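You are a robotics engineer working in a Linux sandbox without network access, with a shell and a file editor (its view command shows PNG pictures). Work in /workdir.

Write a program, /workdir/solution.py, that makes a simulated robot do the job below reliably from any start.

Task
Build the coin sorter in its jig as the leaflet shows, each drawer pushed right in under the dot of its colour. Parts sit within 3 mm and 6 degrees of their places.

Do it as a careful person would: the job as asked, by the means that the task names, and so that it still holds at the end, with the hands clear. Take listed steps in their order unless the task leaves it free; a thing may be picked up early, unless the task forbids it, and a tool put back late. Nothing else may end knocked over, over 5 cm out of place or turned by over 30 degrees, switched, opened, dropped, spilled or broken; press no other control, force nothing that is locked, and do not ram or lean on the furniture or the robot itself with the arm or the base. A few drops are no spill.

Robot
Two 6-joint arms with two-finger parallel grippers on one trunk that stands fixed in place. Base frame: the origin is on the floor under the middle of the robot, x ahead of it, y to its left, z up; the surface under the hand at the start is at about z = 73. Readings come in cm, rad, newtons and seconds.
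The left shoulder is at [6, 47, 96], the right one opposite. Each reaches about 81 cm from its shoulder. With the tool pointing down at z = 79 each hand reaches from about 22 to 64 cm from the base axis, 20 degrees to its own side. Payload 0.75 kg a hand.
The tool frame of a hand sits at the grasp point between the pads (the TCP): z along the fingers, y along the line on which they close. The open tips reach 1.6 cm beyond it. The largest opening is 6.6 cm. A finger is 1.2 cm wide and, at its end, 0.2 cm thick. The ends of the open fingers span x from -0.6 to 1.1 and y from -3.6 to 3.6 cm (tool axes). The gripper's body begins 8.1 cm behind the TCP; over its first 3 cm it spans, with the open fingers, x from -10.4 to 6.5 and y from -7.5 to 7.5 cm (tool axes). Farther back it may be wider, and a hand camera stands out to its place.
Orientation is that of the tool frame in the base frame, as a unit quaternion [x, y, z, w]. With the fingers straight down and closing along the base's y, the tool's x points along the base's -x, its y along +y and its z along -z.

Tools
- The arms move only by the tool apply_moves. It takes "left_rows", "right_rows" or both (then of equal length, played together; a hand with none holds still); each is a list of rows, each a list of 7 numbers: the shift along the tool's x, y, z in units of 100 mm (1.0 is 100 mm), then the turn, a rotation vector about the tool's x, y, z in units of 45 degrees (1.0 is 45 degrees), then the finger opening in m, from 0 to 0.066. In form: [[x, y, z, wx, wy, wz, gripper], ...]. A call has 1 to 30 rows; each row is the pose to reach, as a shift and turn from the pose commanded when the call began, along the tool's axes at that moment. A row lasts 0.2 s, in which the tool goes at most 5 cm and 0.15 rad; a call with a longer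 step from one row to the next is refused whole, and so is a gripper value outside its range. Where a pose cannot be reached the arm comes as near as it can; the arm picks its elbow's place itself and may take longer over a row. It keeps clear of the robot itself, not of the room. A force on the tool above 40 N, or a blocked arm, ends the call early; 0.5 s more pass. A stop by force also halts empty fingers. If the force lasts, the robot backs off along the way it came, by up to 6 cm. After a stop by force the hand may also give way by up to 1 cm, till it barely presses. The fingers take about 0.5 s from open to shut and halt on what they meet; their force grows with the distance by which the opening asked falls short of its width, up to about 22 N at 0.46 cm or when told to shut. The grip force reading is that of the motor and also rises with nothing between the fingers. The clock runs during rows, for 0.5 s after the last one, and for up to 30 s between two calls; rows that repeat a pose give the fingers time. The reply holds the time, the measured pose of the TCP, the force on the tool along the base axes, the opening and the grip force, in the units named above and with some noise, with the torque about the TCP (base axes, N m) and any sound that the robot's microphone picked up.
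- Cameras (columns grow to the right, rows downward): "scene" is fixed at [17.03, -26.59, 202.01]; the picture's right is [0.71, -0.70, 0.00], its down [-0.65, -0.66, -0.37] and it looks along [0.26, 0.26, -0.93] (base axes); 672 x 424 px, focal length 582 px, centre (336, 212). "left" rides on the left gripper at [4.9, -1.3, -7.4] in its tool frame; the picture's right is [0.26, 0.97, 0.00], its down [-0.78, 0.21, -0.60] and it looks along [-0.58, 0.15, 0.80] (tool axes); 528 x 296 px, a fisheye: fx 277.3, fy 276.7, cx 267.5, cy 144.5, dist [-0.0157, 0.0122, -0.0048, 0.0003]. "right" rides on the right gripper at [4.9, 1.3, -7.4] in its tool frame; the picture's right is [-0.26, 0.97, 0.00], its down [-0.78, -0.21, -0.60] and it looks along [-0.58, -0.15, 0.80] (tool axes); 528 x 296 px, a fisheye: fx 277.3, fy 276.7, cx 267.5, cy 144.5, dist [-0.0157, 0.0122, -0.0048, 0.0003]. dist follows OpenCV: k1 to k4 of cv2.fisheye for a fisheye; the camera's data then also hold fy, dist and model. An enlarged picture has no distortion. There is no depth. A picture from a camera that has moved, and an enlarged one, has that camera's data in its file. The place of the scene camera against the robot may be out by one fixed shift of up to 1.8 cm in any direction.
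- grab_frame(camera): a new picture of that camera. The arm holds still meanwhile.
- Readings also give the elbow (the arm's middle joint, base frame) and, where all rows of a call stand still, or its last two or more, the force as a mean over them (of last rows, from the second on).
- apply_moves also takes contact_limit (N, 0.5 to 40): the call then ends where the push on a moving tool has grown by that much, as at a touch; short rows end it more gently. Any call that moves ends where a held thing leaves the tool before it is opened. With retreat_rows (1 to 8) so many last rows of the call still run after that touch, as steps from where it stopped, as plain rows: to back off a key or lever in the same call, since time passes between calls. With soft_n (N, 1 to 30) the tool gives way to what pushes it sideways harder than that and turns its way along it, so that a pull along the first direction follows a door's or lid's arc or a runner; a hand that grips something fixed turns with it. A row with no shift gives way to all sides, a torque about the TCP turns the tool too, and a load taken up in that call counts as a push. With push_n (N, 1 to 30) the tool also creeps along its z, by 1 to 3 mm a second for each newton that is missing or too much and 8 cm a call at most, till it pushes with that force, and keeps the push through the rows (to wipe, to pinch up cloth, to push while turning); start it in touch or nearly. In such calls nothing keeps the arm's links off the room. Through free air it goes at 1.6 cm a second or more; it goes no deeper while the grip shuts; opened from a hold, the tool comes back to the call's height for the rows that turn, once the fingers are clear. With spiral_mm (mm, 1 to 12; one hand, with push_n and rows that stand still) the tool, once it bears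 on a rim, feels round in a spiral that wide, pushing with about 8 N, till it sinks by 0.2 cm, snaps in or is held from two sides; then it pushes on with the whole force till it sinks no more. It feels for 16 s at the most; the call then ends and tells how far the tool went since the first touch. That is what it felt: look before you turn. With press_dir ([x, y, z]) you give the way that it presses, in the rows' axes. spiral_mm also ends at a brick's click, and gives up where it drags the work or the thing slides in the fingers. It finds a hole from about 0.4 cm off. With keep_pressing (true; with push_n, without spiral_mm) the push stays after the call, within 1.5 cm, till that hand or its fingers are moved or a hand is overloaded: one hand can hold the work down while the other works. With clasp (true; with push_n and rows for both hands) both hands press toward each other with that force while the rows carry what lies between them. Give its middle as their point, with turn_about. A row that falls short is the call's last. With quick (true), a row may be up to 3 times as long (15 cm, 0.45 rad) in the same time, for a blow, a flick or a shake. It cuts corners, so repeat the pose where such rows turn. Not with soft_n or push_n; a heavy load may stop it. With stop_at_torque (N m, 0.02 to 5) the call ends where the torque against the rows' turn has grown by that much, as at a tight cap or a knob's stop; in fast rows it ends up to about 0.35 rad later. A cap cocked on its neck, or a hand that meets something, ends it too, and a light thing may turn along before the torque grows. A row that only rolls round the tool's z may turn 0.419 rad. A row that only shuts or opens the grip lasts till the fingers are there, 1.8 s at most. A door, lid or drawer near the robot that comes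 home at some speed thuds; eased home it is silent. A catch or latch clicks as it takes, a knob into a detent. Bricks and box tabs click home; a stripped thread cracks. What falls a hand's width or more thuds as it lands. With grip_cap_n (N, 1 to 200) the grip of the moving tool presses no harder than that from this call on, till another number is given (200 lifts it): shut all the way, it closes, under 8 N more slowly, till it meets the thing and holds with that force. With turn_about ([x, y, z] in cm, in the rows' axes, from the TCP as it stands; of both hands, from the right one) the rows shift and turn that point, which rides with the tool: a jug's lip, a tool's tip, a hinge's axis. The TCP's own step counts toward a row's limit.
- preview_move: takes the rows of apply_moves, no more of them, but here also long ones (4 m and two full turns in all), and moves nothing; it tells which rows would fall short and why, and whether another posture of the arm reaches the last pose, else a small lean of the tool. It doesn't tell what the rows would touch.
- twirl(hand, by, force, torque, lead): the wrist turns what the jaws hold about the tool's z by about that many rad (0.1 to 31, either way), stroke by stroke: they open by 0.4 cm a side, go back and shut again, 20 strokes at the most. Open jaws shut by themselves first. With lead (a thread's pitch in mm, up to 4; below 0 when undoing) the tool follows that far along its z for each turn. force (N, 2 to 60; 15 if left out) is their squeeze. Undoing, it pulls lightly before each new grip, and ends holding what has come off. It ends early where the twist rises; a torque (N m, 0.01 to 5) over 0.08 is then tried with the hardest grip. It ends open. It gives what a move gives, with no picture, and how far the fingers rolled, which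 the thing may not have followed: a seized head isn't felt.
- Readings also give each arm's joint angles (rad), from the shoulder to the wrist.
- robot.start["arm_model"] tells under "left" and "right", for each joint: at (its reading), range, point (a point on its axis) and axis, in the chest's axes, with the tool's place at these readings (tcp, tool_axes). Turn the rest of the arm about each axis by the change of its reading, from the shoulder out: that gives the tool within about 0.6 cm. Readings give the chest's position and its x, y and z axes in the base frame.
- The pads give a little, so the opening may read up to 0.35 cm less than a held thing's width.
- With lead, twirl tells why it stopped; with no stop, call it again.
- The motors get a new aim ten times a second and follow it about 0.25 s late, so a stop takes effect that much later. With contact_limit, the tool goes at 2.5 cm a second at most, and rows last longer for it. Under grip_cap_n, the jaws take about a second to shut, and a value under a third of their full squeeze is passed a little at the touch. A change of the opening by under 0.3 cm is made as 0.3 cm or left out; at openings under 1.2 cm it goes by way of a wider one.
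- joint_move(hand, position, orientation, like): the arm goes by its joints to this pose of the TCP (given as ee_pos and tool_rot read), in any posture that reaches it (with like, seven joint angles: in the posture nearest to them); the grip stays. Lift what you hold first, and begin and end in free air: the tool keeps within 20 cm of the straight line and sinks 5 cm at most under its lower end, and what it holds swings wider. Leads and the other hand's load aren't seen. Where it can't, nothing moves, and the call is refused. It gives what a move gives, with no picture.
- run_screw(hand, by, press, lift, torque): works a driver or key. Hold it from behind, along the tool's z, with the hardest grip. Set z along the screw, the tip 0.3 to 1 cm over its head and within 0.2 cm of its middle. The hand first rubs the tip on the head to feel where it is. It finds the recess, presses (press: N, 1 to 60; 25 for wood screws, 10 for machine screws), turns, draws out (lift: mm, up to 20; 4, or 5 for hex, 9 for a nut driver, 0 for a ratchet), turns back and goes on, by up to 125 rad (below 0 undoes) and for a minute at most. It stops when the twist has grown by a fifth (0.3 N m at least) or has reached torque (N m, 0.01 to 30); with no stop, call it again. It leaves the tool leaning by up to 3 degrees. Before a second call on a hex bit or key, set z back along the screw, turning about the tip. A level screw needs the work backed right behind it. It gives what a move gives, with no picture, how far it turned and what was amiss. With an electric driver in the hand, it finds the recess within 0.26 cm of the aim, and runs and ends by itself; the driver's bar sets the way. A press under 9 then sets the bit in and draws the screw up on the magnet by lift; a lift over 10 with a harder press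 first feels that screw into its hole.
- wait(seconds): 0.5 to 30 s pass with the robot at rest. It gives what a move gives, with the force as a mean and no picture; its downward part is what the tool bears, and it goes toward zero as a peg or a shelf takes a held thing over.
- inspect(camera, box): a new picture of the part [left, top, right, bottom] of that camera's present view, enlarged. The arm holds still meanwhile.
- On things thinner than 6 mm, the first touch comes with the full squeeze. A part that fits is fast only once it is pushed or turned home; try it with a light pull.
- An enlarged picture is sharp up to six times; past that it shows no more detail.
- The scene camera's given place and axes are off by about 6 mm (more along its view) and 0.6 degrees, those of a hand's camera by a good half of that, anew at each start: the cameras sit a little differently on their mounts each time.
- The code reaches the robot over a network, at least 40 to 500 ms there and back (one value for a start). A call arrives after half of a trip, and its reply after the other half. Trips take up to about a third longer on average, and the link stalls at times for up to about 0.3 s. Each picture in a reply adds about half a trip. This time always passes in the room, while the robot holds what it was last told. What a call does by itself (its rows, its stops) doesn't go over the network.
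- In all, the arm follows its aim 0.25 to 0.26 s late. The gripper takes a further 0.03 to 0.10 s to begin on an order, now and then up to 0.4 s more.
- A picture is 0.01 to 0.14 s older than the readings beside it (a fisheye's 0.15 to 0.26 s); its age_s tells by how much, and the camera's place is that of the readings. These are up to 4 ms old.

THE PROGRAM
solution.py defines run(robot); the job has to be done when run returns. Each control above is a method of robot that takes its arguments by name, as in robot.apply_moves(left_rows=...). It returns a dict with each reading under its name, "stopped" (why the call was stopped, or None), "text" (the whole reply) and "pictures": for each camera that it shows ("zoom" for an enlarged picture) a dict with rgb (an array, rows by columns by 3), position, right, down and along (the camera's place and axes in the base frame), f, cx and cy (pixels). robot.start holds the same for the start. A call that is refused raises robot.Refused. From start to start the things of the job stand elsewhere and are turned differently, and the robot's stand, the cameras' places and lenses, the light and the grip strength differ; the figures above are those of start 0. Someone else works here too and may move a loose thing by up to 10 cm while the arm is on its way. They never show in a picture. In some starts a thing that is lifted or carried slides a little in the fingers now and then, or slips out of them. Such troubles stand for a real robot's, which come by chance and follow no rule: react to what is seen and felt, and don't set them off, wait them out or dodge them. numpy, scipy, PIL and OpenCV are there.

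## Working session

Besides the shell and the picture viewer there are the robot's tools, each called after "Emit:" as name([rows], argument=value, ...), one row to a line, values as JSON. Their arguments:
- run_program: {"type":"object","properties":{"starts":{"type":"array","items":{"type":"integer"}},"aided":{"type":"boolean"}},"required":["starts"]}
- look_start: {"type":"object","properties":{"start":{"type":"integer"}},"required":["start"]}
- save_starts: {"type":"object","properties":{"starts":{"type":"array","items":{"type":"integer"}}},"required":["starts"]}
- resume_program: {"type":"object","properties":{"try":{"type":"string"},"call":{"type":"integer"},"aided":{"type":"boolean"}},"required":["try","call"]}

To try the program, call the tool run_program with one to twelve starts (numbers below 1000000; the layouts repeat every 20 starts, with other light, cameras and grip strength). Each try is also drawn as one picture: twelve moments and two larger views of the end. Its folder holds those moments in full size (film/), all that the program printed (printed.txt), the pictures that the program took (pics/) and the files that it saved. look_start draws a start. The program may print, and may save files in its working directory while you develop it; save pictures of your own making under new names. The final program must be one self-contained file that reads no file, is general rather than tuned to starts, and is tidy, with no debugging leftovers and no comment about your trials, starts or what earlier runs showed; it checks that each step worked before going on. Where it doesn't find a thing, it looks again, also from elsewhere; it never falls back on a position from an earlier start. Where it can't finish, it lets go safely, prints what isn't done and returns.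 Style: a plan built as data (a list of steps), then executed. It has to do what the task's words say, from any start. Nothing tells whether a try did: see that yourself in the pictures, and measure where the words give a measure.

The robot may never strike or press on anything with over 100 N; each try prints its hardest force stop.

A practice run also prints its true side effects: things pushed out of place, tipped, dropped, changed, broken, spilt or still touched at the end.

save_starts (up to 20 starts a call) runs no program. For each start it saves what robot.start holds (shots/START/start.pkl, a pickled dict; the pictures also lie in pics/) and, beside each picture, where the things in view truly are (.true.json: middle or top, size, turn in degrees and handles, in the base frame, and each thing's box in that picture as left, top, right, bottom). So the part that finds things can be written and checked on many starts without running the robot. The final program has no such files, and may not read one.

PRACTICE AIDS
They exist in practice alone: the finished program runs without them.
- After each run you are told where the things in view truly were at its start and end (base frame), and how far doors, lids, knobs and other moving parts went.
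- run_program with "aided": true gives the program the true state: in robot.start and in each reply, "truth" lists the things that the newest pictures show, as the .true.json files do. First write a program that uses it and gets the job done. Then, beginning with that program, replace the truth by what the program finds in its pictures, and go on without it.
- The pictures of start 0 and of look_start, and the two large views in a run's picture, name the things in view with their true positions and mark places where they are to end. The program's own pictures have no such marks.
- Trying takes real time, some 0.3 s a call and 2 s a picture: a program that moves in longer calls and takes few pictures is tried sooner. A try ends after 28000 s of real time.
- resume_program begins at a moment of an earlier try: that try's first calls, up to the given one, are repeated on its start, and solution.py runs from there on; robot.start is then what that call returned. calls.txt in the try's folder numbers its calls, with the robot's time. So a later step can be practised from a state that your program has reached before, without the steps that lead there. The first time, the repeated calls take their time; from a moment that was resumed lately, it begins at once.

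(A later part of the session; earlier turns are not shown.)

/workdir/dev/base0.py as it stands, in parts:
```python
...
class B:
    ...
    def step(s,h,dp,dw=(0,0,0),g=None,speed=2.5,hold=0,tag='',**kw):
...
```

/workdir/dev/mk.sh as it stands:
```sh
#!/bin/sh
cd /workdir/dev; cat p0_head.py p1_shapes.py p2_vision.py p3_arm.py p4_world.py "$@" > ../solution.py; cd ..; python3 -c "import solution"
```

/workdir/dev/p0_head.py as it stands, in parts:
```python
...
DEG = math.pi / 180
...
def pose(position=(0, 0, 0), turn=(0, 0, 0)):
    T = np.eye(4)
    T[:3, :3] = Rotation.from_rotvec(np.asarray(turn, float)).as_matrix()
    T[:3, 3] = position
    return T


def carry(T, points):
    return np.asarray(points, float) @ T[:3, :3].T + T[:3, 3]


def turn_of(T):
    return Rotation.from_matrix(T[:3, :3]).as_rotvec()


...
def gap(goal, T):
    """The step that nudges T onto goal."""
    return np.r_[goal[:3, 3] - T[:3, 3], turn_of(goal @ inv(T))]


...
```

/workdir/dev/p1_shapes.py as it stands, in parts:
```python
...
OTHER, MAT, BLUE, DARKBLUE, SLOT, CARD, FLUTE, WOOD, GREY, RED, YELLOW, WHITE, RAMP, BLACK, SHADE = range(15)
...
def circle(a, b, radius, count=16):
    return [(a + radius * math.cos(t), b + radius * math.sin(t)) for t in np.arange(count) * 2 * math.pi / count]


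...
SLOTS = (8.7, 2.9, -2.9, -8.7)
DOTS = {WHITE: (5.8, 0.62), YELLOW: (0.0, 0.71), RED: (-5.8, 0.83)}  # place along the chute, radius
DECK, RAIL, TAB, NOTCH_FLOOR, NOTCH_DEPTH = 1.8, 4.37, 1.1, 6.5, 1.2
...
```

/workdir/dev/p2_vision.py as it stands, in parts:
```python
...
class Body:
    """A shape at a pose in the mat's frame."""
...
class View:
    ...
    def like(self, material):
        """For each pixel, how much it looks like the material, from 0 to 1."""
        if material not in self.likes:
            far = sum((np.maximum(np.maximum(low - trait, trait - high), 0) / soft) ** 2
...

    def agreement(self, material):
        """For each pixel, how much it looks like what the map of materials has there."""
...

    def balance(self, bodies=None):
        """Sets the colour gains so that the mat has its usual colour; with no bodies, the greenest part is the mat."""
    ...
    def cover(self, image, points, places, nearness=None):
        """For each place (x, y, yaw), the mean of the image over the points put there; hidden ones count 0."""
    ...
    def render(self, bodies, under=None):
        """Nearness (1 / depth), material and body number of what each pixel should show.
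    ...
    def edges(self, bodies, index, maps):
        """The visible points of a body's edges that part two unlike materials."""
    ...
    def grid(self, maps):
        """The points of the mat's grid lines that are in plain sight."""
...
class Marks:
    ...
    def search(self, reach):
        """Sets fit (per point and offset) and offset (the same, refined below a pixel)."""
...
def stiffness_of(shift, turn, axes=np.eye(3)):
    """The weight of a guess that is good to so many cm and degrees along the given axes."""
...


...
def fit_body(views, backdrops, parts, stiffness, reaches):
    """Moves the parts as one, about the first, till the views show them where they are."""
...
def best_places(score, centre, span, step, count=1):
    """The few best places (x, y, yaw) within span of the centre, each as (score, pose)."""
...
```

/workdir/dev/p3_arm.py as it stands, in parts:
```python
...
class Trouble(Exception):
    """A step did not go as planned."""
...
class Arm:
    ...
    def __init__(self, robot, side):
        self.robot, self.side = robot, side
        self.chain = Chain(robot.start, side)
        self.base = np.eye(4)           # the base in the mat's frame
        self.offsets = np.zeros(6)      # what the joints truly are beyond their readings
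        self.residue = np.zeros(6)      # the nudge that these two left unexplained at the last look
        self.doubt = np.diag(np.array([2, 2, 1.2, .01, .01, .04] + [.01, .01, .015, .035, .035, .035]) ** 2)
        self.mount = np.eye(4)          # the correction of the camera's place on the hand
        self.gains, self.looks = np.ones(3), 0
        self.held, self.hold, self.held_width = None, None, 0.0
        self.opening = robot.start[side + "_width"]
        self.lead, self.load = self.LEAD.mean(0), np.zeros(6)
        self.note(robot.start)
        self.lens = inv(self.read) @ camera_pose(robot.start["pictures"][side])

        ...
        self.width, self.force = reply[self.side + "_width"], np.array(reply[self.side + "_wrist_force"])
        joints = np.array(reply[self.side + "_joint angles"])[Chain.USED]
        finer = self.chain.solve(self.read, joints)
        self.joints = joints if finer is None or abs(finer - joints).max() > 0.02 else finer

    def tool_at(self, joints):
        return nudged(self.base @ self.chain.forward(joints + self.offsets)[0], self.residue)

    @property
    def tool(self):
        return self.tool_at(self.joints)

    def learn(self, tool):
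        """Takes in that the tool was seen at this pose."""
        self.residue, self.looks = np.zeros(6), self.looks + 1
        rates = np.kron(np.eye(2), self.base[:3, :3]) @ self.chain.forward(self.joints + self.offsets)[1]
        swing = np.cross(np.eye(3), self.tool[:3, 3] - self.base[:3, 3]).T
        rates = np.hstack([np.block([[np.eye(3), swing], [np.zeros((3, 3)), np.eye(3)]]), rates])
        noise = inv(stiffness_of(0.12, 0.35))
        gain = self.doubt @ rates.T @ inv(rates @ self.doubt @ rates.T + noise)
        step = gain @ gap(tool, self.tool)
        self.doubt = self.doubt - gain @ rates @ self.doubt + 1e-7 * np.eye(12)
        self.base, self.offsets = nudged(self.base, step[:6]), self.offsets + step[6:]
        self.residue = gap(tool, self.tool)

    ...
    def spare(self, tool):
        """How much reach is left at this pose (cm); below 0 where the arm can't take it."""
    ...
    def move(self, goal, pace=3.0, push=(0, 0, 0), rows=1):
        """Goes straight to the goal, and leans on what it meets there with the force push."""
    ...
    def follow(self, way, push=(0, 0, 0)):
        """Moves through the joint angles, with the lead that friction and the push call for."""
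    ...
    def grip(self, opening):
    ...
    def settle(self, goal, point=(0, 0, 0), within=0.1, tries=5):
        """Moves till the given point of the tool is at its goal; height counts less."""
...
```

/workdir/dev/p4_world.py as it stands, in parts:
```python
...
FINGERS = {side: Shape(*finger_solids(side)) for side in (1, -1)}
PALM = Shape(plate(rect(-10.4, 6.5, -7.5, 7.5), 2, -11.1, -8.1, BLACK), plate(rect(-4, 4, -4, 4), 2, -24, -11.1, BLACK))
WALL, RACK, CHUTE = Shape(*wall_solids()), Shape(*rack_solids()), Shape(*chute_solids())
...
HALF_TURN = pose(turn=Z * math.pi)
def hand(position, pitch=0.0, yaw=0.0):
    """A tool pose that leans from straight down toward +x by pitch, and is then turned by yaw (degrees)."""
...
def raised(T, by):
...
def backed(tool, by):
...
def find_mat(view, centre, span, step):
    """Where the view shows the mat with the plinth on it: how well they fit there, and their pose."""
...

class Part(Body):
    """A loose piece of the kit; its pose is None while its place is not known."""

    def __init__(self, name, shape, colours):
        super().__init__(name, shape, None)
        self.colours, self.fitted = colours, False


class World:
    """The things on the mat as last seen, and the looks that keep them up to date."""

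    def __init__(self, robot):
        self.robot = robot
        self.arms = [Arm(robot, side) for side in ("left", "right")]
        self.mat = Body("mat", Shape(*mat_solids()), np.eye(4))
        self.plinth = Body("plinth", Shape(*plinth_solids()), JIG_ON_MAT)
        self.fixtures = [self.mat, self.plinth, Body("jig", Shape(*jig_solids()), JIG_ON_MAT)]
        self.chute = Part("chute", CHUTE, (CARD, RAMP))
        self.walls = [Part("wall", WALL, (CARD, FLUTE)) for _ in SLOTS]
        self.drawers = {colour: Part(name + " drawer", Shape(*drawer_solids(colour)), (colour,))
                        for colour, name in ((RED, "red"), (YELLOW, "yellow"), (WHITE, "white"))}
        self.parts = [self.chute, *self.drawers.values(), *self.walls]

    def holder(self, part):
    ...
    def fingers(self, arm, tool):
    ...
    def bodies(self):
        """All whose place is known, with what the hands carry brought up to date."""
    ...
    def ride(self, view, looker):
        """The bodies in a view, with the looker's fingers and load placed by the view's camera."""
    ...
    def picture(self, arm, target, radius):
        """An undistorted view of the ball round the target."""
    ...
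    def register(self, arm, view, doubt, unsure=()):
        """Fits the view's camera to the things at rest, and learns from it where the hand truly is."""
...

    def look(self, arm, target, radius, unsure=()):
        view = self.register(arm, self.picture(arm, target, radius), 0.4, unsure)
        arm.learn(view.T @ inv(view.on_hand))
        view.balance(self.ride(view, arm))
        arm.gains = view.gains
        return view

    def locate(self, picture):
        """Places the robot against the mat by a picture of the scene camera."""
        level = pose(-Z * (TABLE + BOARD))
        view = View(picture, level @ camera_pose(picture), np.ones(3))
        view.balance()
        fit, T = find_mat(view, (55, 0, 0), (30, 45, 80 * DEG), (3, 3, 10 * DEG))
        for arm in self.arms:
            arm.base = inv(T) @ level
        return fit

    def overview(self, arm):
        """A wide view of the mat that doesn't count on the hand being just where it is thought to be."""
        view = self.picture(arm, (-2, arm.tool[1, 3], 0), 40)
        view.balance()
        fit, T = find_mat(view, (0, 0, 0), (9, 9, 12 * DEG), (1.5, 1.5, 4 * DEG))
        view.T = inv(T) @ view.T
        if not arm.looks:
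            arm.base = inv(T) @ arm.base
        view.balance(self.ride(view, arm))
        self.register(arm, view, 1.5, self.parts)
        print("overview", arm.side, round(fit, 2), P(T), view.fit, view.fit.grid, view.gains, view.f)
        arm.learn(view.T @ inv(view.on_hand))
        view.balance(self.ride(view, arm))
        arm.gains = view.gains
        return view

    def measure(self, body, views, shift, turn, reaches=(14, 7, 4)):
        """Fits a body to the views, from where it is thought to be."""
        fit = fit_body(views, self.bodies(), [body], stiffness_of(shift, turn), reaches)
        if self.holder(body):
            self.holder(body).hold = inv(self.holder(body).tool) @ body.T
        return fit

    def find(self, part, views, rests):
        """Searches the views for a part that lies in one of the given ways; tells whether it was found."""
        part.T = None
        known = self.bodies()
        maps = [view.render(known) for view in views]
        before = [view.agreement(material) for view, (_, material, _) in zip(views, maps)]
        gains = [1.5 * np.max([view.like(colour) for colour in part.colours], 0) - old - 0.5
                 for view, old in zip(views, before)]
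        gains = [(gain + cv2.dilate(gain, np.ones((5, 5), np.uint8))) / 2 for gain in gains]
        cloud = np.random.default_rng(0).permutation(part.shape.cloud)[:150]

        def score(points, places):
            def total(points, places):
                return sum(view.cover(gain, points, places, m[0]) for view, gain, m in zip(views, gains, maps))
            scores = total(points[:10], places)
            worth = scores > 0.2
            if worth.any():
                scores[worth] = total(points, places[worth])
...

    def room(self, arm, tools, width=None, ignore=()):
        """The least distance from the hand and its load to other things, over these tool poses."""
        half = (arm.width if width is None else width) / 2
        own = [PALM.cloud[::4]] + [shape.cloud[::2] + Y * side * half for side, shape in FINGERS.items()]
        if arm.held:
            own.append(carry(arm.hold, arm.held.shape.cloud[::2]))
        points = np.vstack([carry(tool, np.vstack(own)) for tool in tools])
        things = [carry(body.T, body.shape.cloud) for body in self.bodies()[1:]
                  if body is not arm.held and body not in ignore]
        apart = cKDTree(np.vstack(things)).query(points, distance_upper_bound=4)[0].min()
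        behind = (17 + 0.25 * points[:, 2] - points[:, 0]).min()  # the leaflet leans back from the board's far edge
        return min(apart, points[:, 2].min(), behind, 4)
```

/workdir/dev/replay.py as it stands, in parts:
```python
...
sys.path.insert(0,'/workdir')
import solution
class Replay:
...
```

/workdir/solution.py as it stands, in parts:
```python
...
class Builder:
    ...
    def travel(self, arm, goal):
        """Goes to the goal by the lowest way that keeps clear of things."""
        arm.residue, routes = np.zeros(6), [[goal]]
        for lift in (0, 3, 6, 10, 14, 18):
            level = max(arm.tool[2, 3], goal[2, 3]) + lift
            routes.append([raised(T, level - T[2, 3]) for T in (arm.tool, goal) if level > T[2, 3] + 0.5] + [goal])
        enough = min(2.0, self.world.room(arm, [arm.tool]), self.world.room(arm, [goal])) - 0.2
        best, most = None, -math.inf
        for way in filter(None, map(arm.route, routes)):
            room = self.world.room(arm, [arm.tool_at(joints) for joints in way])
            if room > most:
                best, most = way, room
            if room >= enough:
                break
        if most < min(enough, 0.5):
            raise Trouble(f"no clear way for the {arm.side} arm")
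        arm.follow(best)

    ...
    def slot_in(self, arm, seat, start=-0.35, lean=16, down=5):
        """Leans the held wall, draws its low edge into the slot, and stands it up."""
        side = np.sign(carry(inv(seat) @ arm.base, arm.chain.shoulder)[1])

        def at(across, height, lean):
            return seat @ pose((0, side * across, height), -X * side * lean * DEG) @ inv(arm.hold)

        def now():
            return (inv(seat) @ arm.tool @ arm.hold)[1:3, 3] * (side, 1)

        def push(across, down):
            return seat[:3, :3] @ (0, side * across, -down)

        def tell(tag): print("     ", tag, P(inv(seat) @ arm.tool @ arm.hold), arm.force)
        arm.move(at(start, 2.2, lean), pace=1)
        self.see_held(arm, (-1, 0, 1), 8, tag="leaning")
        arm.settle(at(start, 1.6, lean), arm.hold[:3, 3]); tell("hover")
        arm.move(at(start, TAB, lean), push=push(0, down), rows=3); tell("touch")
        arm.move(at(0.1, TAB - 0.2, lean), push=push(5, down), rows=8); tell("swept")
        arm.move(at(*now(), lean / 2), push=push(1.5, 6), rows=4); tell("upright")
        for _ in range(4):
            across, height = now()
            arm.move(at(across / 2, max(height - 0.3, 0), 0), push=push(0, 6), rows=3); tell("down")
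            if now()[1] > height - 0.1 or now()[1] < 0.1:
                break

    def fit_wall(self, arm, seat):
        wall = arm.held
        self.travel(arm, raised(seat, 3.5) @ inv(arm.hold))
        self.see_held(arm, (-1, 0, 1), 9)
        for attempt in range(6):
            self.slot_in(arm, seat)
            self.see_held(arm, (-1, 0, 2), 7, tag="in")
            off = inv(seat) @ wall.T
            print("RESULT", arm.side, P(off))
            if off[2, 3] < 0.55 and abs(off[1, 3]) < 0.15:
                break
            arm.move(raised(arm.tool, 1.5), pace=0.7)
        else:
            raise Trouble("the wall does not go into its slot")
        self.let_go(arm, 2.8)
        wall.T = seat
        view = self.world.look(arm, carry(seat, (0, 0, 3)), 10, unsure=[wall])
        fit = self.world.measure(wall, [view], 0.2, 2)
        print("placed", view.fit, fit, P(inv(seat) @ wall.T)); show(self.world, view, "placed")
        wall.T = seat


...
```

```bash
cd /workdir/dev; python3 - <<'E'
s=open('p4_world.py').read()
a=s.index("class Part(Body):"); b=s.index("class World:")
s=s[:a]+'''class Part(Body):
    """A loose piece of the kit. Its pose is None while its place is not known; its seat is set once it is built in."""

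    def __init__(self, name, shape, colours, rests):
        super().__init__(name, shape, None)
        self.colours, self.rests = colours, rests
        self.seat = self.home = None


'''+s[b:]
s=s.replace('Part("chute", CHUTE, (CARD, RAMP))','Part("chute", CHUTE, (CARD, RAMP), [np.eye(4)])')
s=s.replace('Part("wall", WALL, (CARD, FLUTE))','Part("wall", WALL, (CARD, FLUTE), [np.eye(4)])')
s=s.replace('(colour,))\n','(colour,), [np.eye(4)])\n')
a=s.index("    def look(self"); b=s.index("    def locate(")
s=s[:a]+'''    def look(self, arm, target, radius, unsure=()):
        view = self.picture(arm, target, radius)
        prior = view.T
        for doubt in (0.4, 1.0):
            view.T = prior
            if self.register(arm, view, doubt, unsure).fit.share > 0.6 and view.fit.count > 80:
                arm.learn(view.T @ inv(view.on_hand))
                break
            print("POOR LOOK", view.fit, view.fit.grid)  #D
        else:
            view.T = prior
        view.balance(self.ride(view, arm))
        arm.gains = view.gains
        return view

'''+s[b:]
a=s.index("    def overview(self"); b=s.index("    def room(")
s=s[:a]+'''    def overview(self, arm):
        """A wide view of the mat that doesn't count on the hand being just where it is thought to be; None if it fails."""
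        view = self.picture(arm, (-2, arm.tool[1, 3], 0), 34)
        if not arm.looks:
            view.balance()
            T = find_mat(view, (0, 0, 0), (9, 9, 12 * DEG), (1.5, 1.5, 4 * DEG))[1]
            view.T, arm.base = inv(T) @ view.T, inv(T) @ arm.base
            view.balance(self.ride(view, arm))
        self.register(arm, view, 1.5, [part for part in self.parts if part.seat is None])
        print("overview", arm.side, view.fit, view.fit.grid, view.gains, view.f)  #D
        if view.fit.share < 0.5 or view.fit.grid.share < 0.7:
            return None
        arm.learn(view.T @ inv(view.on_hand))
        view.balance(self.ride(view, arm))
        arm.gains = view.gains
        return view

    def backdrops(self, part, views):
        """What each view should show without the part."""
        return [view.render([body for body in self.bodies() if body is not part]) for view in views]

    def measure(self, part, views, shift, turn, reaches=(14, 7, 4), backdrops=None):
        """Fits a part to the views, from where it is thought to be."""
        fit = fit_body(views, backdrops or self.backdrops(part, views), [part], stiffness_of(shift, turn), reaches)
        if self.holder(part):
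            self.holder(part).hold = inv(self.holder(part).tool) @ part.T
        return fit

    def weigh(self, part, views, backdrops, reaches):
        """Fits a resting part; tells how much of the views it then explains, 0 if they don't show it there."""
        fit = self.measure(part, views, (0.5, 0.5, 0.03), (0.3, 0.3, 6), reaches, backdrops)
        gained = []
        for view, backdrop in zip(views, backdrops):
            _, material, number = view.render([part], backdrop)
            gained.append((view.agreement(material) - view.agreement(backdrop[1]))[number == 0])
        gained = np.concatenate(gained)
        print("   ", part.name, fit, int(gained.sum()), round(gained.sum() / max(1, len(gained)), 2), P(part.T))  #D
        return gained.sum() * fit.share if fit.share > 0.4 and gained.sum() > 0.2 * len(gained) else 0

    def guesses(self, part, views, backdrops):
        """The likeliest poses of a part, by its colours where nothing known explains them."""
        gains = [1.5 * np.max([view.like(colour) for colour in part.colours], 0) - view.agreement(backdrop[1]) - 0.5
                 for view, backdrop in zip(views, backdrops)]
        gains = [(gain + cv2.dilate(gain, np.ones((5, 5), np.uint8))) / 2 for gain in gains]
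        cloud = np.random.default_rng(0).permutation(part.shape.cloud)[:150]

        def total(points, places):
            return sum(view.cover(gain, points, places, backdrop[0])
                       for view, gain, backdrop in zip(views, gains, backdrops))

        def score(points, places):
            scores = total(points[:8], places)
            worth = scores > 0.2
            if worth.any():
                scores[worth] = total(points, places[worth])
            return scores

        found = [(fit, T @ rest) for rest in part.rests for fit, T in best_places(
            lambda places: score(carry(rest, cloud), places), (-3, 0, 0), (19, 36, math.pi), (0.8, 0.8, 15 * DEG), 5)]
        found.sort(key=lambda guess: -guess[0])
        return [T for fit, T in found[:4] if fit > max(0.2, 0.7 * found[0][0])]

    def find(self, part, views):
        """Searches the views for a part. Its pose stays None if they don't show it."""
        backdrops = self.backdrops(part, views)
        best, most = None, 0
        guesses = self.guesses(part, views, backdrops)
        for part.T in guesses + [T @ HALF_TURN for T in guesses[:1]]:
            weight = self.weigh(part, views, backdrops, (7, 4))
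            if weight > most:
                best, most = part.T, weight
        part.T = best

    def calibrate(self, arm):
        """Learns from the fingers in its picture how the camera sits on the hand."""
        view = self.picture(arm, carry(arm.tool, (0, 0, 0)), 4.5)
        fingers, view.hands = self.fingers(arm, arm.tool), []
        before = fingers[0].T
        across = stiffness_of((0.3, 0.3, 0.02), 0.03, view.T[:3, :3])
        fit = fit_body([view], [view.render(self.bodies())], fingers, across, (40, 20, 10, 5))
        if fit.share > 0.4:
            true = fingers[0].T @ inv(before) @ arm.tool
            arm.mount = inv(true) @ arm.tool @ arm.mount
            arm.learn(true)
        print("calibrate", arm.side, fit, arm.mount[:3, 3]); show(self, view, "fingers", fingers)  #D

    def cloud(self, arm, width):
        """Points on a hand and its load, in the tool's frame."""
        points = [PALM.cloud[::4]] + [shape.cloud[::2] + Y * side * width / 2 for side, shape in FINGERS.items()]
        return np.vstack(points + ([carry(arm.hold, arm.held.shape.cloud[::2])] if arm.held else []))

    def room(self, arm, tools, width=None, ignore=()):
        """The least distance from the hand and its load to other things, over these tool poses."""
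        own = self.cloud(arm, arm.width if width is None else width)
        points = np.vstack([carry(tool, own) for tool in tools])
        things = [carry(body.T, body.shape.cloud) for body in self.bodies()[1:]
                  if not self.holder(body) and body not in ignore]
        things += [carry(other.tool, self.cloud(other, other.width)) for other in self.arms
                   if other is not arm and other not in ignore]
        apart = cKDTree(np.vstack(things)).query(points, distance_upper_bound=4)[0].min()
        behind = (17 + 0.25 * points[:, 2] - points[:, 0]).min()  # the leaflet leans back from the board's far edge
        return min(apart, points[:, 2].min(), behind, 4)
'''
open('p4_world.py','w').write(s)
E
cat > p5_steps.py <<'E'


# ---------------------------------------------------------------- handling

class Grasp:
    """A tool pose on a part, the opening to come with, and the part's width between the fingers."""

    def __init__(self, tool, opening, size):
        self.tool, self.opening, self.size = tool, opening, size


TIPS = Z * 1.5
WALL_GRASPS = [Grasp(turn @ hand((-2.4, 0, 5.6), 57), 2.4, 0.5) for turn in (np.eye(4), HALF_TURN)]
CHUTE_GRASPS = [Grasp(hand((0, 6, 6), 55, -90) @ pose(TIPS, X * skew * DEG) @ pose(-TIPS), 6.6, 4.0)
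                for skew in (0, 5, -5, 7, -7, 9, -9)]
DRAWER_GRASPS = [Grasp(hand((-2.6, 0, 2.3), pitch), 6.6, 5.1) for pitch in (45, 50, 40, 35, 25)]


class Hands:
    """Getting about, taking, handing over and letting go."""

    def __init__(self, robot):
        self.world = World(robot)

    def other(self, arm):
        return next(other for other in self.world.arms if other is not arm)

    def side(self, arm):
        """1 for the arm on the side of the chute's high end, -1 for the other."""
        return np.sign(arm.shoulder[1] - self.other(arm).shoulder[1])

    def travel(self, arm, goal):
        """Goes to the goal by the lowest way that keeps clear of things."""
        arm.residue, routes = np.zeros(6), [[goal]]
        for lift in (0, 3, 6, 10, 14, 18):
            level = max(arm.tool[2, 3], goal[2, 3]) + lift
            routes.append([raised(T, level - T[2, 3]) for T in (arm.tool, goal) if level > T[2, 3] + 0.5] + [goal])
        width = max(arm.width, arm.opening)
        enough = min(2.0, *(self.world.room(arm, [T], width) for T in (arm.tool, goal))) - 0.2
        best, most = None, -math.inf
        for way in filter(None, map(arm.route, routes)):
            room = self.world.room(arm, [arm.tool_at(joints) for joints in way], width)
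            if room > most:
                best, most = way, room
            if room >= enough:
                break
        if most < min(enough, 0.5):
            raise Trouble(f"the {arm.side} arm has no clear way")
        arm.follow(best)
        if norm(gap(goal, arm.tool)[:3]) > 3:
            raise Trouble(f"the {arm.side} arm fell short")

    def park(self, arm):
        home = arm.base @ pose(arm.chain.shoulder + (26, 0, 4)) @ hand((0, 0, 0), 15)
        if norm(gap(home, arm.tool)[:3]) > 6:
            self.travel(arm, home)

    def watch(self, arm, target):
        """Brings the free hand to where it sees the target from its own side."""
        options = [hand(target + carry(pose(turn=Z * yaw * DEG), (-away, 0, up)), 40, yaw)
                   for away, up in ((16, 11), (20, 13), (25, 15)) for yaw in -self.side(arm) * np.array([50, 35, 65])]
        for tool in options:
            if arm.spare(tool) > 1 and self.world.room(arm, [tool], 2.0) > 3:
                arm.opening = 2.0
                self.travel(arm, tool)
                return True
        return False

    def reach(self, arm, T, grasp):
        """How much reach the arm has to spare for this grasp of a part at T."""
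        return min(arm.spare(tool) for tool in (T @ grasp.tool, backed(T @ grasp.tool, 6)))

    def choose(self, part, grasps, seats):
        """The arm and grasp for a part: the first that leaves enough to spare, if it can be also at a seat."""
        def worth(arm, grasp):
            tools = [backed(part.T @ grasp.tool, back) for back in (0, 3, 6)]
            here = self.reach(arm, part.T, grasp)
            if here < 0.5:
                return -10
            room = self.world.room(arm, tools, grasp.opening, [part, self.other(arm)])
            there = max(self.reach(arm, seat, grasp) for seat in seats)
            return -10 if room < 0.3 else min(here, 2) + min(room, 0.6) * 2 + np.clip(there, 0, 2)

        options = [(arm, grasp) for grasp in grasps for arm in self.world.arms]
        worths = [round(worth(*option), 1) for option in options]
        if max(worths) < 0:
            raise Trouble(f"the {part.name} lies where no hand can take it")
        return options[int(np.argmax(worths))]

    def take(self, part, grasps, seats):
        """Picks the part up, after a close look at it."""
        world = self.world
        arm, grasp = self.choose(part, grasps, seats)
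        self.park(self.other(arm))
        arm.opening = grasp.opening
        self.travel(arm, raised(backed(part.T @ grasp.tool, 6), 1))
        view = world.look(arm, carry(part.T @ grasp.tool, (0, 0, 0)) * (1, 1, 0.3), 16, unsure=[part])
        seen = world.weigh(part, [view], world.backdrops(part, [view]), (14, 7, 4))
        print("take", part.name, arm.side, grasps.index(grasp), view.fit, view.fit.grid, G(arm.residue)); show(world, view, "take")  #D
        if not seen:
            part.T = None
            raise Trouble(f"the {part.name} is no longer where it was")
        part.home = part.T
        self.close_on(arm, part, grasp)
        arm.move(raised(arm.tool, 3), pace=1)
        return arm

    def close_on(self, arm, part, grasp):
        goal = part.T @ grasp.tool
        arm.settle(backed(goal, 5), within=0.15)
        arm.move(goal, pace=1.2)
        arm.settle(goal, within=0.15)
        arm.grip(0)
        print("grip", arm.width, P(inv(goal) @ arm.tool))  #D
        if not 0.85 * grasp.size - 0.2 < arm.width < grasp.size + 0.3:
            arm.grip(grasp.opening)
            arm.move(backed(arm.tool, 5), pace=1.5)
            raise Trouble(f"the fingers missed the {part.name}")
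        arm.held, arm.hold, arm.held_width = part, inv(arm.tool) @ part.T, arm.width

    def see_held(self, arm, point, radius, helped=False):
        """Measures how the part sits in the hand, with the other hand's camera too if that is to help."""
        world, part = self.world, arm.held
        target = carry(arm.tool @ arm.hold, point)
        views = [world.look(arm, target, radius)]
        if helped:
            views.append(world.look(self.other(arm), target, 14))
        before, backdrops = arm.hold, world.backdrops(part, views)
        fit = world.measure(part, views, 0.2, 2, backdrops=backdrops)
        print("held", [(v.fit, v.fit.grid) for v in views], G(arm.residue), fit, "slid", P(inv(before) @ arm.hold), "at", P(part.T))  #D
        if fit.share < 0.5:
            first = arm.hold
            part.T = arm.tool @ before
            wider = world.measure(part, views, 0.6, 8, (40, 20, 10, 5), backdrops)
            print("  wider", wider, "slid", P(inv(before) @ arm.hold))  #D
            if wider.count < 1.15 * fit.count:
                arm.hold = first
        for view in views: show(world, view, "held")  #D
        return arm.tool @ arm.hold

    def let_go(self, arm, opening, back=5):
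        arm.move(arm.tool)
        self.world.bodies()
        arm.held = None
        arm.grip(opening)
        arm.move(backed(arm.tool, back), pace=1.5)

    def hand_over(self, giver):
        """Passes a wall to the other hand, in the air before the plinth."""
        world, wall, taker = self.world, giver.held, self.other(giver)
        toward, middle = taker.shoulder - giver.shoulder, (taker.shoulder + giver.shoulder) / 2
        meet = pose((-11, middle[1] / 2, 7), Z * math.atan2(toward[1], toward[0]))
        self.travel(giver, meet @ inv(giver.hold))
        self.see_held(giver, (0, 0, 2), 14)
        grasp = Grasp(WALL_GRASPS[1].tool, 3.5, 0.5)
        taker.opening = grasp.opening
        self.travel(taker, backed(wall.T @ grasp.tool, 8))
        world.look(taker, carry(wall.T, (0, 0, -2)), 25)
        taker.settle(backed(wall.T @ grasp.tool, 4), within=0.15)
        view = world.look(taker, carry(wall.T, (0, 0, 2)), 10)
        before = wall.T  #D
        fit = world.measure(wall, [view], 0.2, 1)
        print("taker", view.fit, view.fit.grid, G(taker.residue), fit, P(inv(before) @ wall.T)); show(world, view, "taker")  #D
        self.close_on(taker, wall, grasp)
        self.let_go(giver, 3.5, 8)
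        self.face(taker)
        self.park(giver)
        return taker

    def face(self, arm):
        """A wall is the same both ways round: counts it as held from its front."""
        if inv(arm.hold)[0, 2] < 0:
            arm.hold = arm.hold @ HALF_TURN


# ---------------------------------------------------------------- the steps

class Builder(Hands):
    def set_up(self):
        """Finds the mat, and learns each hand's place against it."""
        world = self.world
        world.locate(world.robot.grab_frame(camera="scene")["pictures"]["scene"])
        self.survey()

    def survey(self):
        """Looks over the mat with both hands, and finds the parts whose places are not known or no longer hold."""
        world, views = self.world, []
        for arm in world.arms:
            if arm.held:
                continue
            self.park(self.other(arm))
            arm.opening, fresh = 2.0, not arm.looks
            for out in (8, 22):
                stations = (hand((-6.5, self.side(arm) * (out + more), 25), 25) for more in range(0, 30, 2))
                self.travel(arm, next(tool for tool in stations if arm.spare(tool) > 1.5))
                views += filter(None, [world.overview(arm)])
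            if fresh and arm.looks:
                world.calibrate(arm)
        loose = [part for part in world.parts if part.seat is None and not world.holder(part)]
        for part in loose:
            if part.T is not None and not world.weigh(part, views, world.backdrops(part, views), (7, 4)):
                part.T = None
        for part in loose:
            if part.T is None:
                world.find(part, views)
                if part in world.walls and part.T is not None and part.home is None:
                    part.home = part.T
                    world.fixtures.append(Body("rack", RACK, part.T))
        print("SURVEY", [(p.name, None if p.T is None else P(p.T)) for p in loose])  #D
        for view in views: show(world, view, "overview")  #D

    def fit_wall(self, place):
        """Stands a wall in the slot at this place along the plinth."""
        world = self.world
        seat = world.plinth.T @ pose((0, place, DECK - TAB))
        arm = next((arm for arm in world.arms if arm.held), None)
        if not arm:
            loose = [wall for wall in world.walls if wall.seat is None and wall.T is not None]
            if not loose:
                raise Trouble("no wall is to be seen")
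            arm = self.take(min(loose, key=lambda wall: norm(wall.T[:2, 3])), WALL_GRASPS, [seat, seat @ HALF_TURN])
            self.face(arm)
        if min(arm.spare(raised(seat, up) @ inv(arm.hold)) for up in (0, 4)) < 2:
            arm = self.hand_over(arm)
        wall, helped = arm.held, False
        self.travel(arm, raised(seat, 3.5) @ inv(arm.hold))
        self.see_held(arm, (-1, 0, 1), 9)
        for attempt in range(4):
            self.slot_in(arm, seat, helped)
            off = inv(seat) @ self.see_held(arm, (-1, 0, 2), 7, helped)
            print("RESULT wall", arm.side, attempt, P(off))  #D
            if off[2, 3] < 0.55 and abs(off[1, 3]) < 0.15:
                break
            arm.move(raised(arm.tool, 1.5), pace=0.7)
            helped = helped or self.watch(self.other(arm), carry(seat, (0, 0, 5)))
        else:
            raise Trouble("the wall does not go into its slot")
        self.let_go(arm, 2.8)
        self.confirm(wall, seat, [world.look(arm, carry(seat, (0, 0, 3)), 10, unsure=[wall])])

    def slot_in(self, arm, seat, helped):
        """Leans the held wall, draws its low edge into the slot, and stands it up."""
        side, start, lean = self.side(arm), -0.35, 16

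        def at(across, height, lean):
            return seat @ pose((0, side * across, height), -X * side * lean * DEG) @ inv(arm.hold)

        def now():
            return (inv(seat) @ arm.tool @ arm.hold)[1:3, 3] * (side, 1)

        def push(across, down):
            return seat[:3, :3] @ (0, side * across, -down)

        def tell(tag): print("     ", tag, P(inv(seat) @ arm.tool @ arm.hold), arm.force)  #D
        arm.move(at(start, 2.2, lean), pace=1)
        self.see_held(arm, (-1, 0, 1), 8, helped)
        arm.settle(at(start, 1.6, lean), arm.hold[:3, 3])
        tell("hover")  #D
        arm.move(at(start, TAB, lean), push=push(0, 5), rows=3)
        tell("touch")  #D
        arm.move(at(0.1, TAB - 0.2, lean), push=push(5, 5), rows=8)
        tell("swept")  #D
        arm.move(at(*now(), lean / 2), push=push(1.5, 6), rows=4)
        tell("upright")  #D
        for _ in range(4):
            across, height = now()
            arm.move(at(across / 2, max(height - 0.3, 0), 0), push=push(0, 6), rows=3)
            tell("down")  #D
            if now()[1] > height - 0.1 or now()[1] < 0.1:
                break

    def confirm(self, part, seat, views):
        """Counts the part as built in if the views show it in its seat."""
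        part.T = seat
        fit = self.world.measure(part, views, 0.2, 2)
        off = gap(part.T, seat)
        print("CONFIRM", part.name, [v.fit for v in views], fit, G(off))  #D
        for view in views: show(self.world, view, "placed")  #D
        if fit.share < 0.4 or abs(off[:3]).max() > 0.45 or norm(off[3:]) > 4 * DEG:
            raise Trouble(f"the {part.name} does not sit in its place")
        part.T = part.seat = seat

    def fit_chute(self):
        """Lowers the chute into the walls' notches."""
        world, chute = self.world, self.world.chute
        seat = world.plinth.T @ pose(Z * (DECK - TAB + NOTCH_FLOOR - NOTCH_DEPTH))
        arm = world.holder(chute) or self.take(chute, CHUTE_GRASPS, [seat])
        helper = self.other(arm)
        self.see_held(arm, (0, 10, 1), 25)
        self.travel(arm, raised(seat, 4.5) @ inv(arm.hold))
        helper.opening = 6.6
        self.travel(helper, hand((-11, self.side(helper) * 4, 11), 60))
        for attempt in range(4):
            self.see_held(arm, (0, 3, -2), 25, helped=True)
            arm.settle(raised(seat, 3.1) @ inv(arm.hold), arm.hold[:3, 3])
            for height in (2.3, 1.6, 0.8, 0, 0):
                arm.move(raised(seat, height) @ inv(arm.hold), push=(0, 0, -2), rows=3)
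                print("      down", P(inv(seat) @ arm.tool @ arm.hold), arm.force)  #D
                if (inv(seat) @ arm.tool @ arm.hold)[2, 3] > height + 0.7:
                    break
            off = inv(seat) @ self.see_held(arm, (0, 3, -2), 25, helped=True)
            print("RESULT chute", attempt, P(off))  #D
            if carry(off, [(0, end, 0) for end in SLOTS])[:, 2].max() < 0.5:
                break
            arm.move(raised(arm.tool, 4 - off[2, 3]), pace=0.7)
        else:
            raise Trouble("the chute does not go into the notches")
        self.let_go(arm, 6.6, 7)
        self.confirm(chute, seat, [world.look(each, carry(seat, (0, 3, -2)), 20, [chute]) for each in (arm, helper)])

    def fit_drawer(self, colour):
        """Starts a drawer into the bay under its dot, and pushes it home."""
        world, drawer = self.world, self.world.drawers[colour]
        bay = world.plinth.T @ pose((0, DOTS[colour][0], DECK))
        if drawer.T is None or world.holder(drawer) or norm(gap(bay @ pose(-X * 2), drawer.T)[:3] / (4, 1, 1)) > 1:
            arm = world.holder(drawer) or self.take(drawer, DRAWER_GRASPS, [bay @ pose(-X * 4)])
            self.start_drawer(arm, bay)
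        self.push_home(drawer, bay)

    def start_drawer(self, arm, bay):
        """Brings one rear corner into the bay, slides the other off the wall's edge, and straightens the drawer."""
        side, helped = -self.side(arm), False

        def at(ahead, across, height, yaw):
            rear = bay @ pose((ahead, side * across, height), Z * side * yaw * DEG)
            return rear @ pose(turn=Y * 3 * DEG) @ pose(-X * 4) @ inv(arm.hold)

        def ahead():
            return carry(inv(bay) @ arm.tool @ arm.hold, X * 4)[0]

        def push(ahead, across):
            return bay[:3, :3] @ (ahead, side * across, 0)

        def tell(tag): print("     ", tag, P(inv(bay) @ arm.tool @ arm.hold @ pose(X * 4)), arm.force)  #D
        self.travel(arm, at(-7.5, 0, 1.2, 8))
        for attempt in range(4):
            self.see_held(arm, (0, 0, 2), 20, helped)
            arm.settle(at(-5.3, 0.3, 0.6, 8), carry(arm.hold, X * 4))
            tell("hover")  #D
            arm.move(at(-4.1, 0.3, 0.5, 8), push=push(2, 0), rows=3)
            tell("touch")  #D
            arm.move(at(-3.8, -0.1, 0.5, 8), push=push(2, -2), rows=6)
            tell("swept")  #D
            arm.move(at(-3.0, 0, 0.3, 2), push=push(1, 0), rows=5)
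            tell("turned")  #D
            if ahead() > -3.5:
                arm.move(at(-2.5, 0, 0.1, 0), rows=3)
                tell("lowered")  #D
                arm.move(at(-1.4, 0, 0.05, 0), push=push(2, 0), rows=3)
                tell("under")  #D
            if ahead() > -1.8:
                arm.move(at(0, 0, 0.05, 0), push=push(2, 0), rows=3)
                tell("in")  #D
                self.see_held(arm, (0, 0, 2), 20)
            print("RESULT drawer", attempt, ahead())  #D
            if ahead() > -0.6:
                return self.let_go(arm, 6.6, 4)
            arm.move(at(-6.5, 0, 0.6, 0), pace=1)
            helped = helped or self.watch(self.other(arm), carry(bay, (-9, 0, 2)))
        raise Trouble(f"the {arm.held.name} does not go into its bay")

    def push_home(self, drawer, bay):
        """Pushes a drawer in till it meets the rail, with a finger on each side of the knob."""
        world, seat = self.world, bay @ pose(X * (RAIL - 4))

        def tips(ahead, height):
            return bay @ hand((ahead, 0, height), 48) @ pose(-TIPS)

        def front():
            view = world.look(arm, carry(drawer.T, (-4, 0, 2)), 12, unsure=[drawer])
            fit = world.measure(drawer, [view], (0.4, 0.1, 0.2), 2)
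            print("front", view.fit, fit, P(inv(bay) @ drawer.T)); show(world, view, "front")  #D
            return carry(inv(bay) @ drawer.T, -X * 4), fit

        arm = min(world.arms, key=lambda arm: (-min(arm.spare(tips(RAIL - 8, 1)), 1.5), norm(arm.tool[:2, 3])))
        self.park(self.other(arm))
        arm.opening = 2.6
        drawer.T = bay @ pose(X * (inv(bay) @ drawer.T)[0, 3])
        self.travel(arm, tips((inv(bay) @ drawer.T)[0, 3] - 7, 3))
        ahead = front()[0][0]
        for force in (3, 5, 8):
            arm.settle(tips(ahead - 1.8, 1.6), TIPS)
            arm.move(tips(RAIL - 8.8, 1.4), pace=0.6)
            for _ in range(2):
                arm.move(tips(RAIL - 8, 0.9), push=bay[:3, :3] @ (force, 0, -1), rows=4)
                print("      push", carry(inv(bay) @ arm.tool, TIPS), arm.force)  #D
            arm.move(tips(RAIL - 12.5, 2.5), pace=1.2)
            drawer.T = seat
            (ahead, _, height), fit = front()
            if fit.share > 0.4 and ahead > RAIL - 8.2 and height < 0.2:
                drawer.T = drawer.seat = seat
                return
        raise Trouble(f"the {drawer.name} does not go home")

    def finish(self):
        for arm in self.world.arms:
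            self.park(arm)

    def recover(self):
        """Lifts the hands clear after a trouble, and looks at everything anew."""
        for arm in self.world.arms:
            if not arm.held:
                arm.grip(max(arm.opening, 2.0))
            if arm.tool[2, 3] < 18:
                arm.move(raised(backed(arm.tool, 2), 2), pace=1)
        if not any(arm.held for arm in self.world.arms):
            self.survey()


PLAN = [
    ("find the kit", Builder.set_up, ()),
    *[(f"stand wall {count} in its slot", Builder.fit_wall, (place,)) for count, place in enumerate(sorted(SLOTS), 1)],
    ("set the chute into the notches", Builder.fit_chute, ()),
    ("push in the red drawer", Builder.fit_drawer, (RED,)),
    ("push in the yellow drawer", Builder.fit_drawer, (YELLOW,)),
    ("push in the white drawer", Builder.fit_drawer, (WHITE,)),
    ("clear the hands", Builder.finish, ()),
]


def run(robot):
    builder = Builder(robot)
    for done, (name, action, arguments) in enumerate(PLAN):
        print("STEP", name)  #D
        for attempt in range(4):
            try:
                if attempt:
                    builder.recover()
                action(builder, *arguments)
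                break
            except (Trouble, robot.Refused) as trouble:
                print(f"{name}: {trouble}")
        else:
            print("Not done: " + "; ".join(step[0] for step in PLAN[done:]))
            return
    print("The coin sorter is built.")
E
python3 - <<'E'
s=open('p3_arm.py').read()
s=s.replace('''    def learn(self, tool):''','''    @property
    def shoulder(self):
        return carry(self.base, self.chain.shoulder)

    def learn(self, tool):''')
open('p3_arm.py','w').write(s)
E
cat > dbg.py <<'E'


# ======== DEV ========
import pickle, time, traceback, builtins, os
np.set_printoptions(suppress=True, linewidth=200, precision=2, legacy='1.25')
LOG, OUT, SPY = [], [], []
def print(*a):
    line = ' '.join(str(x) for x in a)
    OUT.append(f"{SPY[0].n if SPY else 0:3d} {line}")
    if os.environ.get('REPLAY'): builtins.print(OUT[-1])
    elif line.startswith(('Not done', 'The coin', '!!', 'Traceback')) or any(line.startswith(s[0]+':') for s in PLAN): builtins.print(OUT[-1][:900 if line.startswith('Trace') else 170])
def P(T): return f"{T[:3,3]} {turn_of(T)/DEG}"
def G(g): return f"{g[:3]} {g[3:]/DEG}"
def overlay(view, bodies, reach=3):
    im = np.clip(view.rgb*np.float32(view.gains)*1.25, 0, 255).astype(np.uint8); maps = view.render(bodies)
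    ms = [view.edges(bodies, k, maps).search(reach) for k, b in enumerate(bodies)]
    for m in ms:
        ok = ((m.fit*(abs(m.offset) < 1.5)).max(1, initial=0) > .15)
        for (u, v), o in zip(m.uv, ok): cv2.circle(im, (int((u-.5)*8), int((v-.5)*8)), 7, (0, 255, 0) if o else (255, 0, 255), -1, cv2.LINE_AA, 3)
    return im
COUNT = [0]
def show(w, view, tag, extra=()):
    COUNT[0] += 1
    im = overlay(view, w.bodies()+list(extra))
    cv2.putText(im, f"{COUNT[0]} {tag}", (4, 16), 0, .55, (255, 255, 0), 1)
    cv2.imwrite(f"v{COUNT[0]:03d}.jpg", im[..., ::-1], [cv2.IMWRITE_JPEG_QUALITY, 90])
    OUT[-1] += f" [v{COUNT[0]}]"
class Spy:
    def __init__(s, robot): s.r = robot; s.start = robot.start; s.Refused = robot.Refused; s.n = 0; SPY.append(s)
    def __getattr__(s, name):
        def call(**kw):
            o = getattr(s.r, name)(**kw); s.n += 1
            LOG.append((name, kw, dict(o, pictures=o.get('pictures') if name in ('inspect', 'grab_frame') else {})))
            if o.get('stopped') or any(k in o['text'] for k in ('reach', 'sound', 'click', 'thud', 'short')):
                print('!!', name, o.get('stopped'), '|', ' / '.join(l for l in o['text'].split('\n') if not l.startswith(('left_', 'right_', 'chest', 'time')))[:400])
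            return o
        return call
_run = run
def run(robot):
    spy = Spy(robot)
    try: (experiment if 'experiment' in globals() else _run)(spy)
    except Exception: print(traceback.format_exc()[:11]+traceback.format_exc()[-800:])
    if not os.environ.get('REPLAY'):
        open('debug.txt', 'w').write('\n'.join(OUT)+'\n')
        pickle.dump((robot.start, LOG), open('log.pkl', 'wb'))
E
sed -i "s/^import solution/os.environ['REPLAY']='1'\nimport solution/" replay.py
./mk.sh p5_steps.py dbg.py; df -h /workdir | tail -1
```

```text
/dev/vda        252G  1.9G   80G   3% /
```

Emit:
run_program(starts=[2,15])

```text
start 2: the program ran to its end; ended at 492 s after 256 calls; force stops 0; side effects: sorter white broken; sorter yellow broken; sorter red broken; picture: runs/015_start2/film.png
truly, at the start (base frame, cm): sorter wall middle [52.0, 16.0, 78.9], turned -90.0 degrees; sorter wall middle [52.0, 20.2, 78.9], turned -90.0 degrees; sorter wall middle [52.0, 24.4, 78.9], turned -90.0 degrees; sorter wall middle [52.0, 28.6, 78.9], turned -90.0 degrees; coin chute middle [65.0, 18.5, 79.8], turned -90.0 degrees; white coin drawer middle [45.9, -26.5, 76.8], turned -90.0 degrees; yellow coin drawer middle [58.9, -22.0, 76.8], turned -90.0 degrees; red coin drawer middle [45.9, -17.5, 76.8], turned -90.0 degrees; sorter plinth middle [53.0, 0.0, 76.5], turned -90.0 degrees; sorter board middle [54.0, 0.0, 74.7], turned -90.0 degrees
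truly, at the end (base frame, cm): sorter wall middle [53.1, -8.6, 79.6], turned 90.0 degrees; sorter wall middle [53.0, -2.8, 79.6], turned -90.0 degrees; sorter wall middle [53.0, 3.0, 79.6], turned -90.0 degrees; sorter wall middle [53.1, 8.8, 79.6], turned -91.0 degrees; coin chute middle [53.0, 0.1, 85.8], turned -90.0 degrees; white coin drawer middle [52.7, 6.0, 78.6], turned -90.0 degrees; yellow coin drawer middle [52.7, -0.1, 78.6], turned -90.0 degrees; red coin drawer middle [52.7, -5.5, 78.6], turned -90.0 degrees
256 The coin sorter is built.

start 15: the program ran to its end; ended at 473 s after 235 calls; force stops 0; side effects: sorter red broken; picture: runs/015_start15/film.png
truly, at the start (base frame, cm): sorter wall middle [52.0, 6.0, 78.9], turned -90.0 degrees; sorter wall middle [52.0, 10.2, 78.9], turned -90.0 degrees; sorter wall middle [52.0, 14.4, 78.9], turned -90.0 degrees; sorter wall middle [52.0, 18.6, 78.9], turned -90.0 degrees; coin chute middle [65.0, 8.5, 79.8], turned -90.0 degrees; white coin drawer middle [45.9, -36.5, 76.8], turned -90.0 degrees; yellow coin drawer middle [58.9, -32.0, 76.8], turned -90.0 degrees; red coin drawer middle [45.9, -27.5, 76.8], turned -90.0 degrees; sorter plinth middle [53.0, -10.0, 76.5], turned -90.0 degrees; sorter board middle [54.0, -10.0, 74.7], turned -90.0 degrees
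truly, at the end (base frame, cm): sorter wall middle [53.0, -18.7, 79.6], turned 90.0 degrees; sorter wall middle [53.0, -12.9, 79.6], turned 90.0 degrees; sorter wall middle [53.0, -7.1, 79.6], turned 90.0 degrees; sorter wall middle [53.0, -1.3, 79.6], turned -90.0 degrees; coin chute middle [53.0, -9.9, 85.8], turned -90.0 degrees; white coin drawer middle [45.9, -36.5, 76.8], turned -90.0 degrees; yellow coin drawer middle [58.9, -32.0, 76.8], turned -90.0 degrees; red coin drawer middle [45.9, -27.4, 76.8], turned -90.0 degrees; sorter plinth middle [53.0, -9.9, 76.5], turned -90.0 degrees; sorter board middle [54.0, -10.0, 74.7], turned -90.0 degrees; sorter leaflet middle [80.5, -10.0, 86.3], turned -90.0 degrees
207 push in the red drawer: the fingers missed the red drawer
222 push in the red drawer: the red drawer is no longer where it was
235 Traceback (^^^
  File "solution.py", line 1314, in fit_drawer
    arm = world.holder(drawer) or self.take(drawer, DRAWER_GRASPS, [bay @ pose(-X * 4)])
                                  ~~~~~~~~~^^^^^^^^^^^^^^^^^^^^^^^^^^^^^^^^^^^^^^^^^^^^^
  File "solution.py", line 1091, in take
    arm, grasp = self.choose(part, grasps, seats)
                 ~~~~~~~~~~~^^^^^^^^^^^^^^^^^^^^^
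  File "solution.py", line 1083, in choose
    worths = [round(worth(*option), 1) for option in options]
                    ~~~~~^^^^^^^^^
  File "solution.py", line 1074, in worth
    tools = [backed(part.T @ grasp.tool, back) for back in (0, 3, 6)]
                    ~~~~~~~^~~~~~~~~~~~
ValueError: matmul: Input operand 0 does not have enough dimensions (has 0, gufunc core with signature (n?,k),(k,m?)->(n?,m?) requires 1)
```

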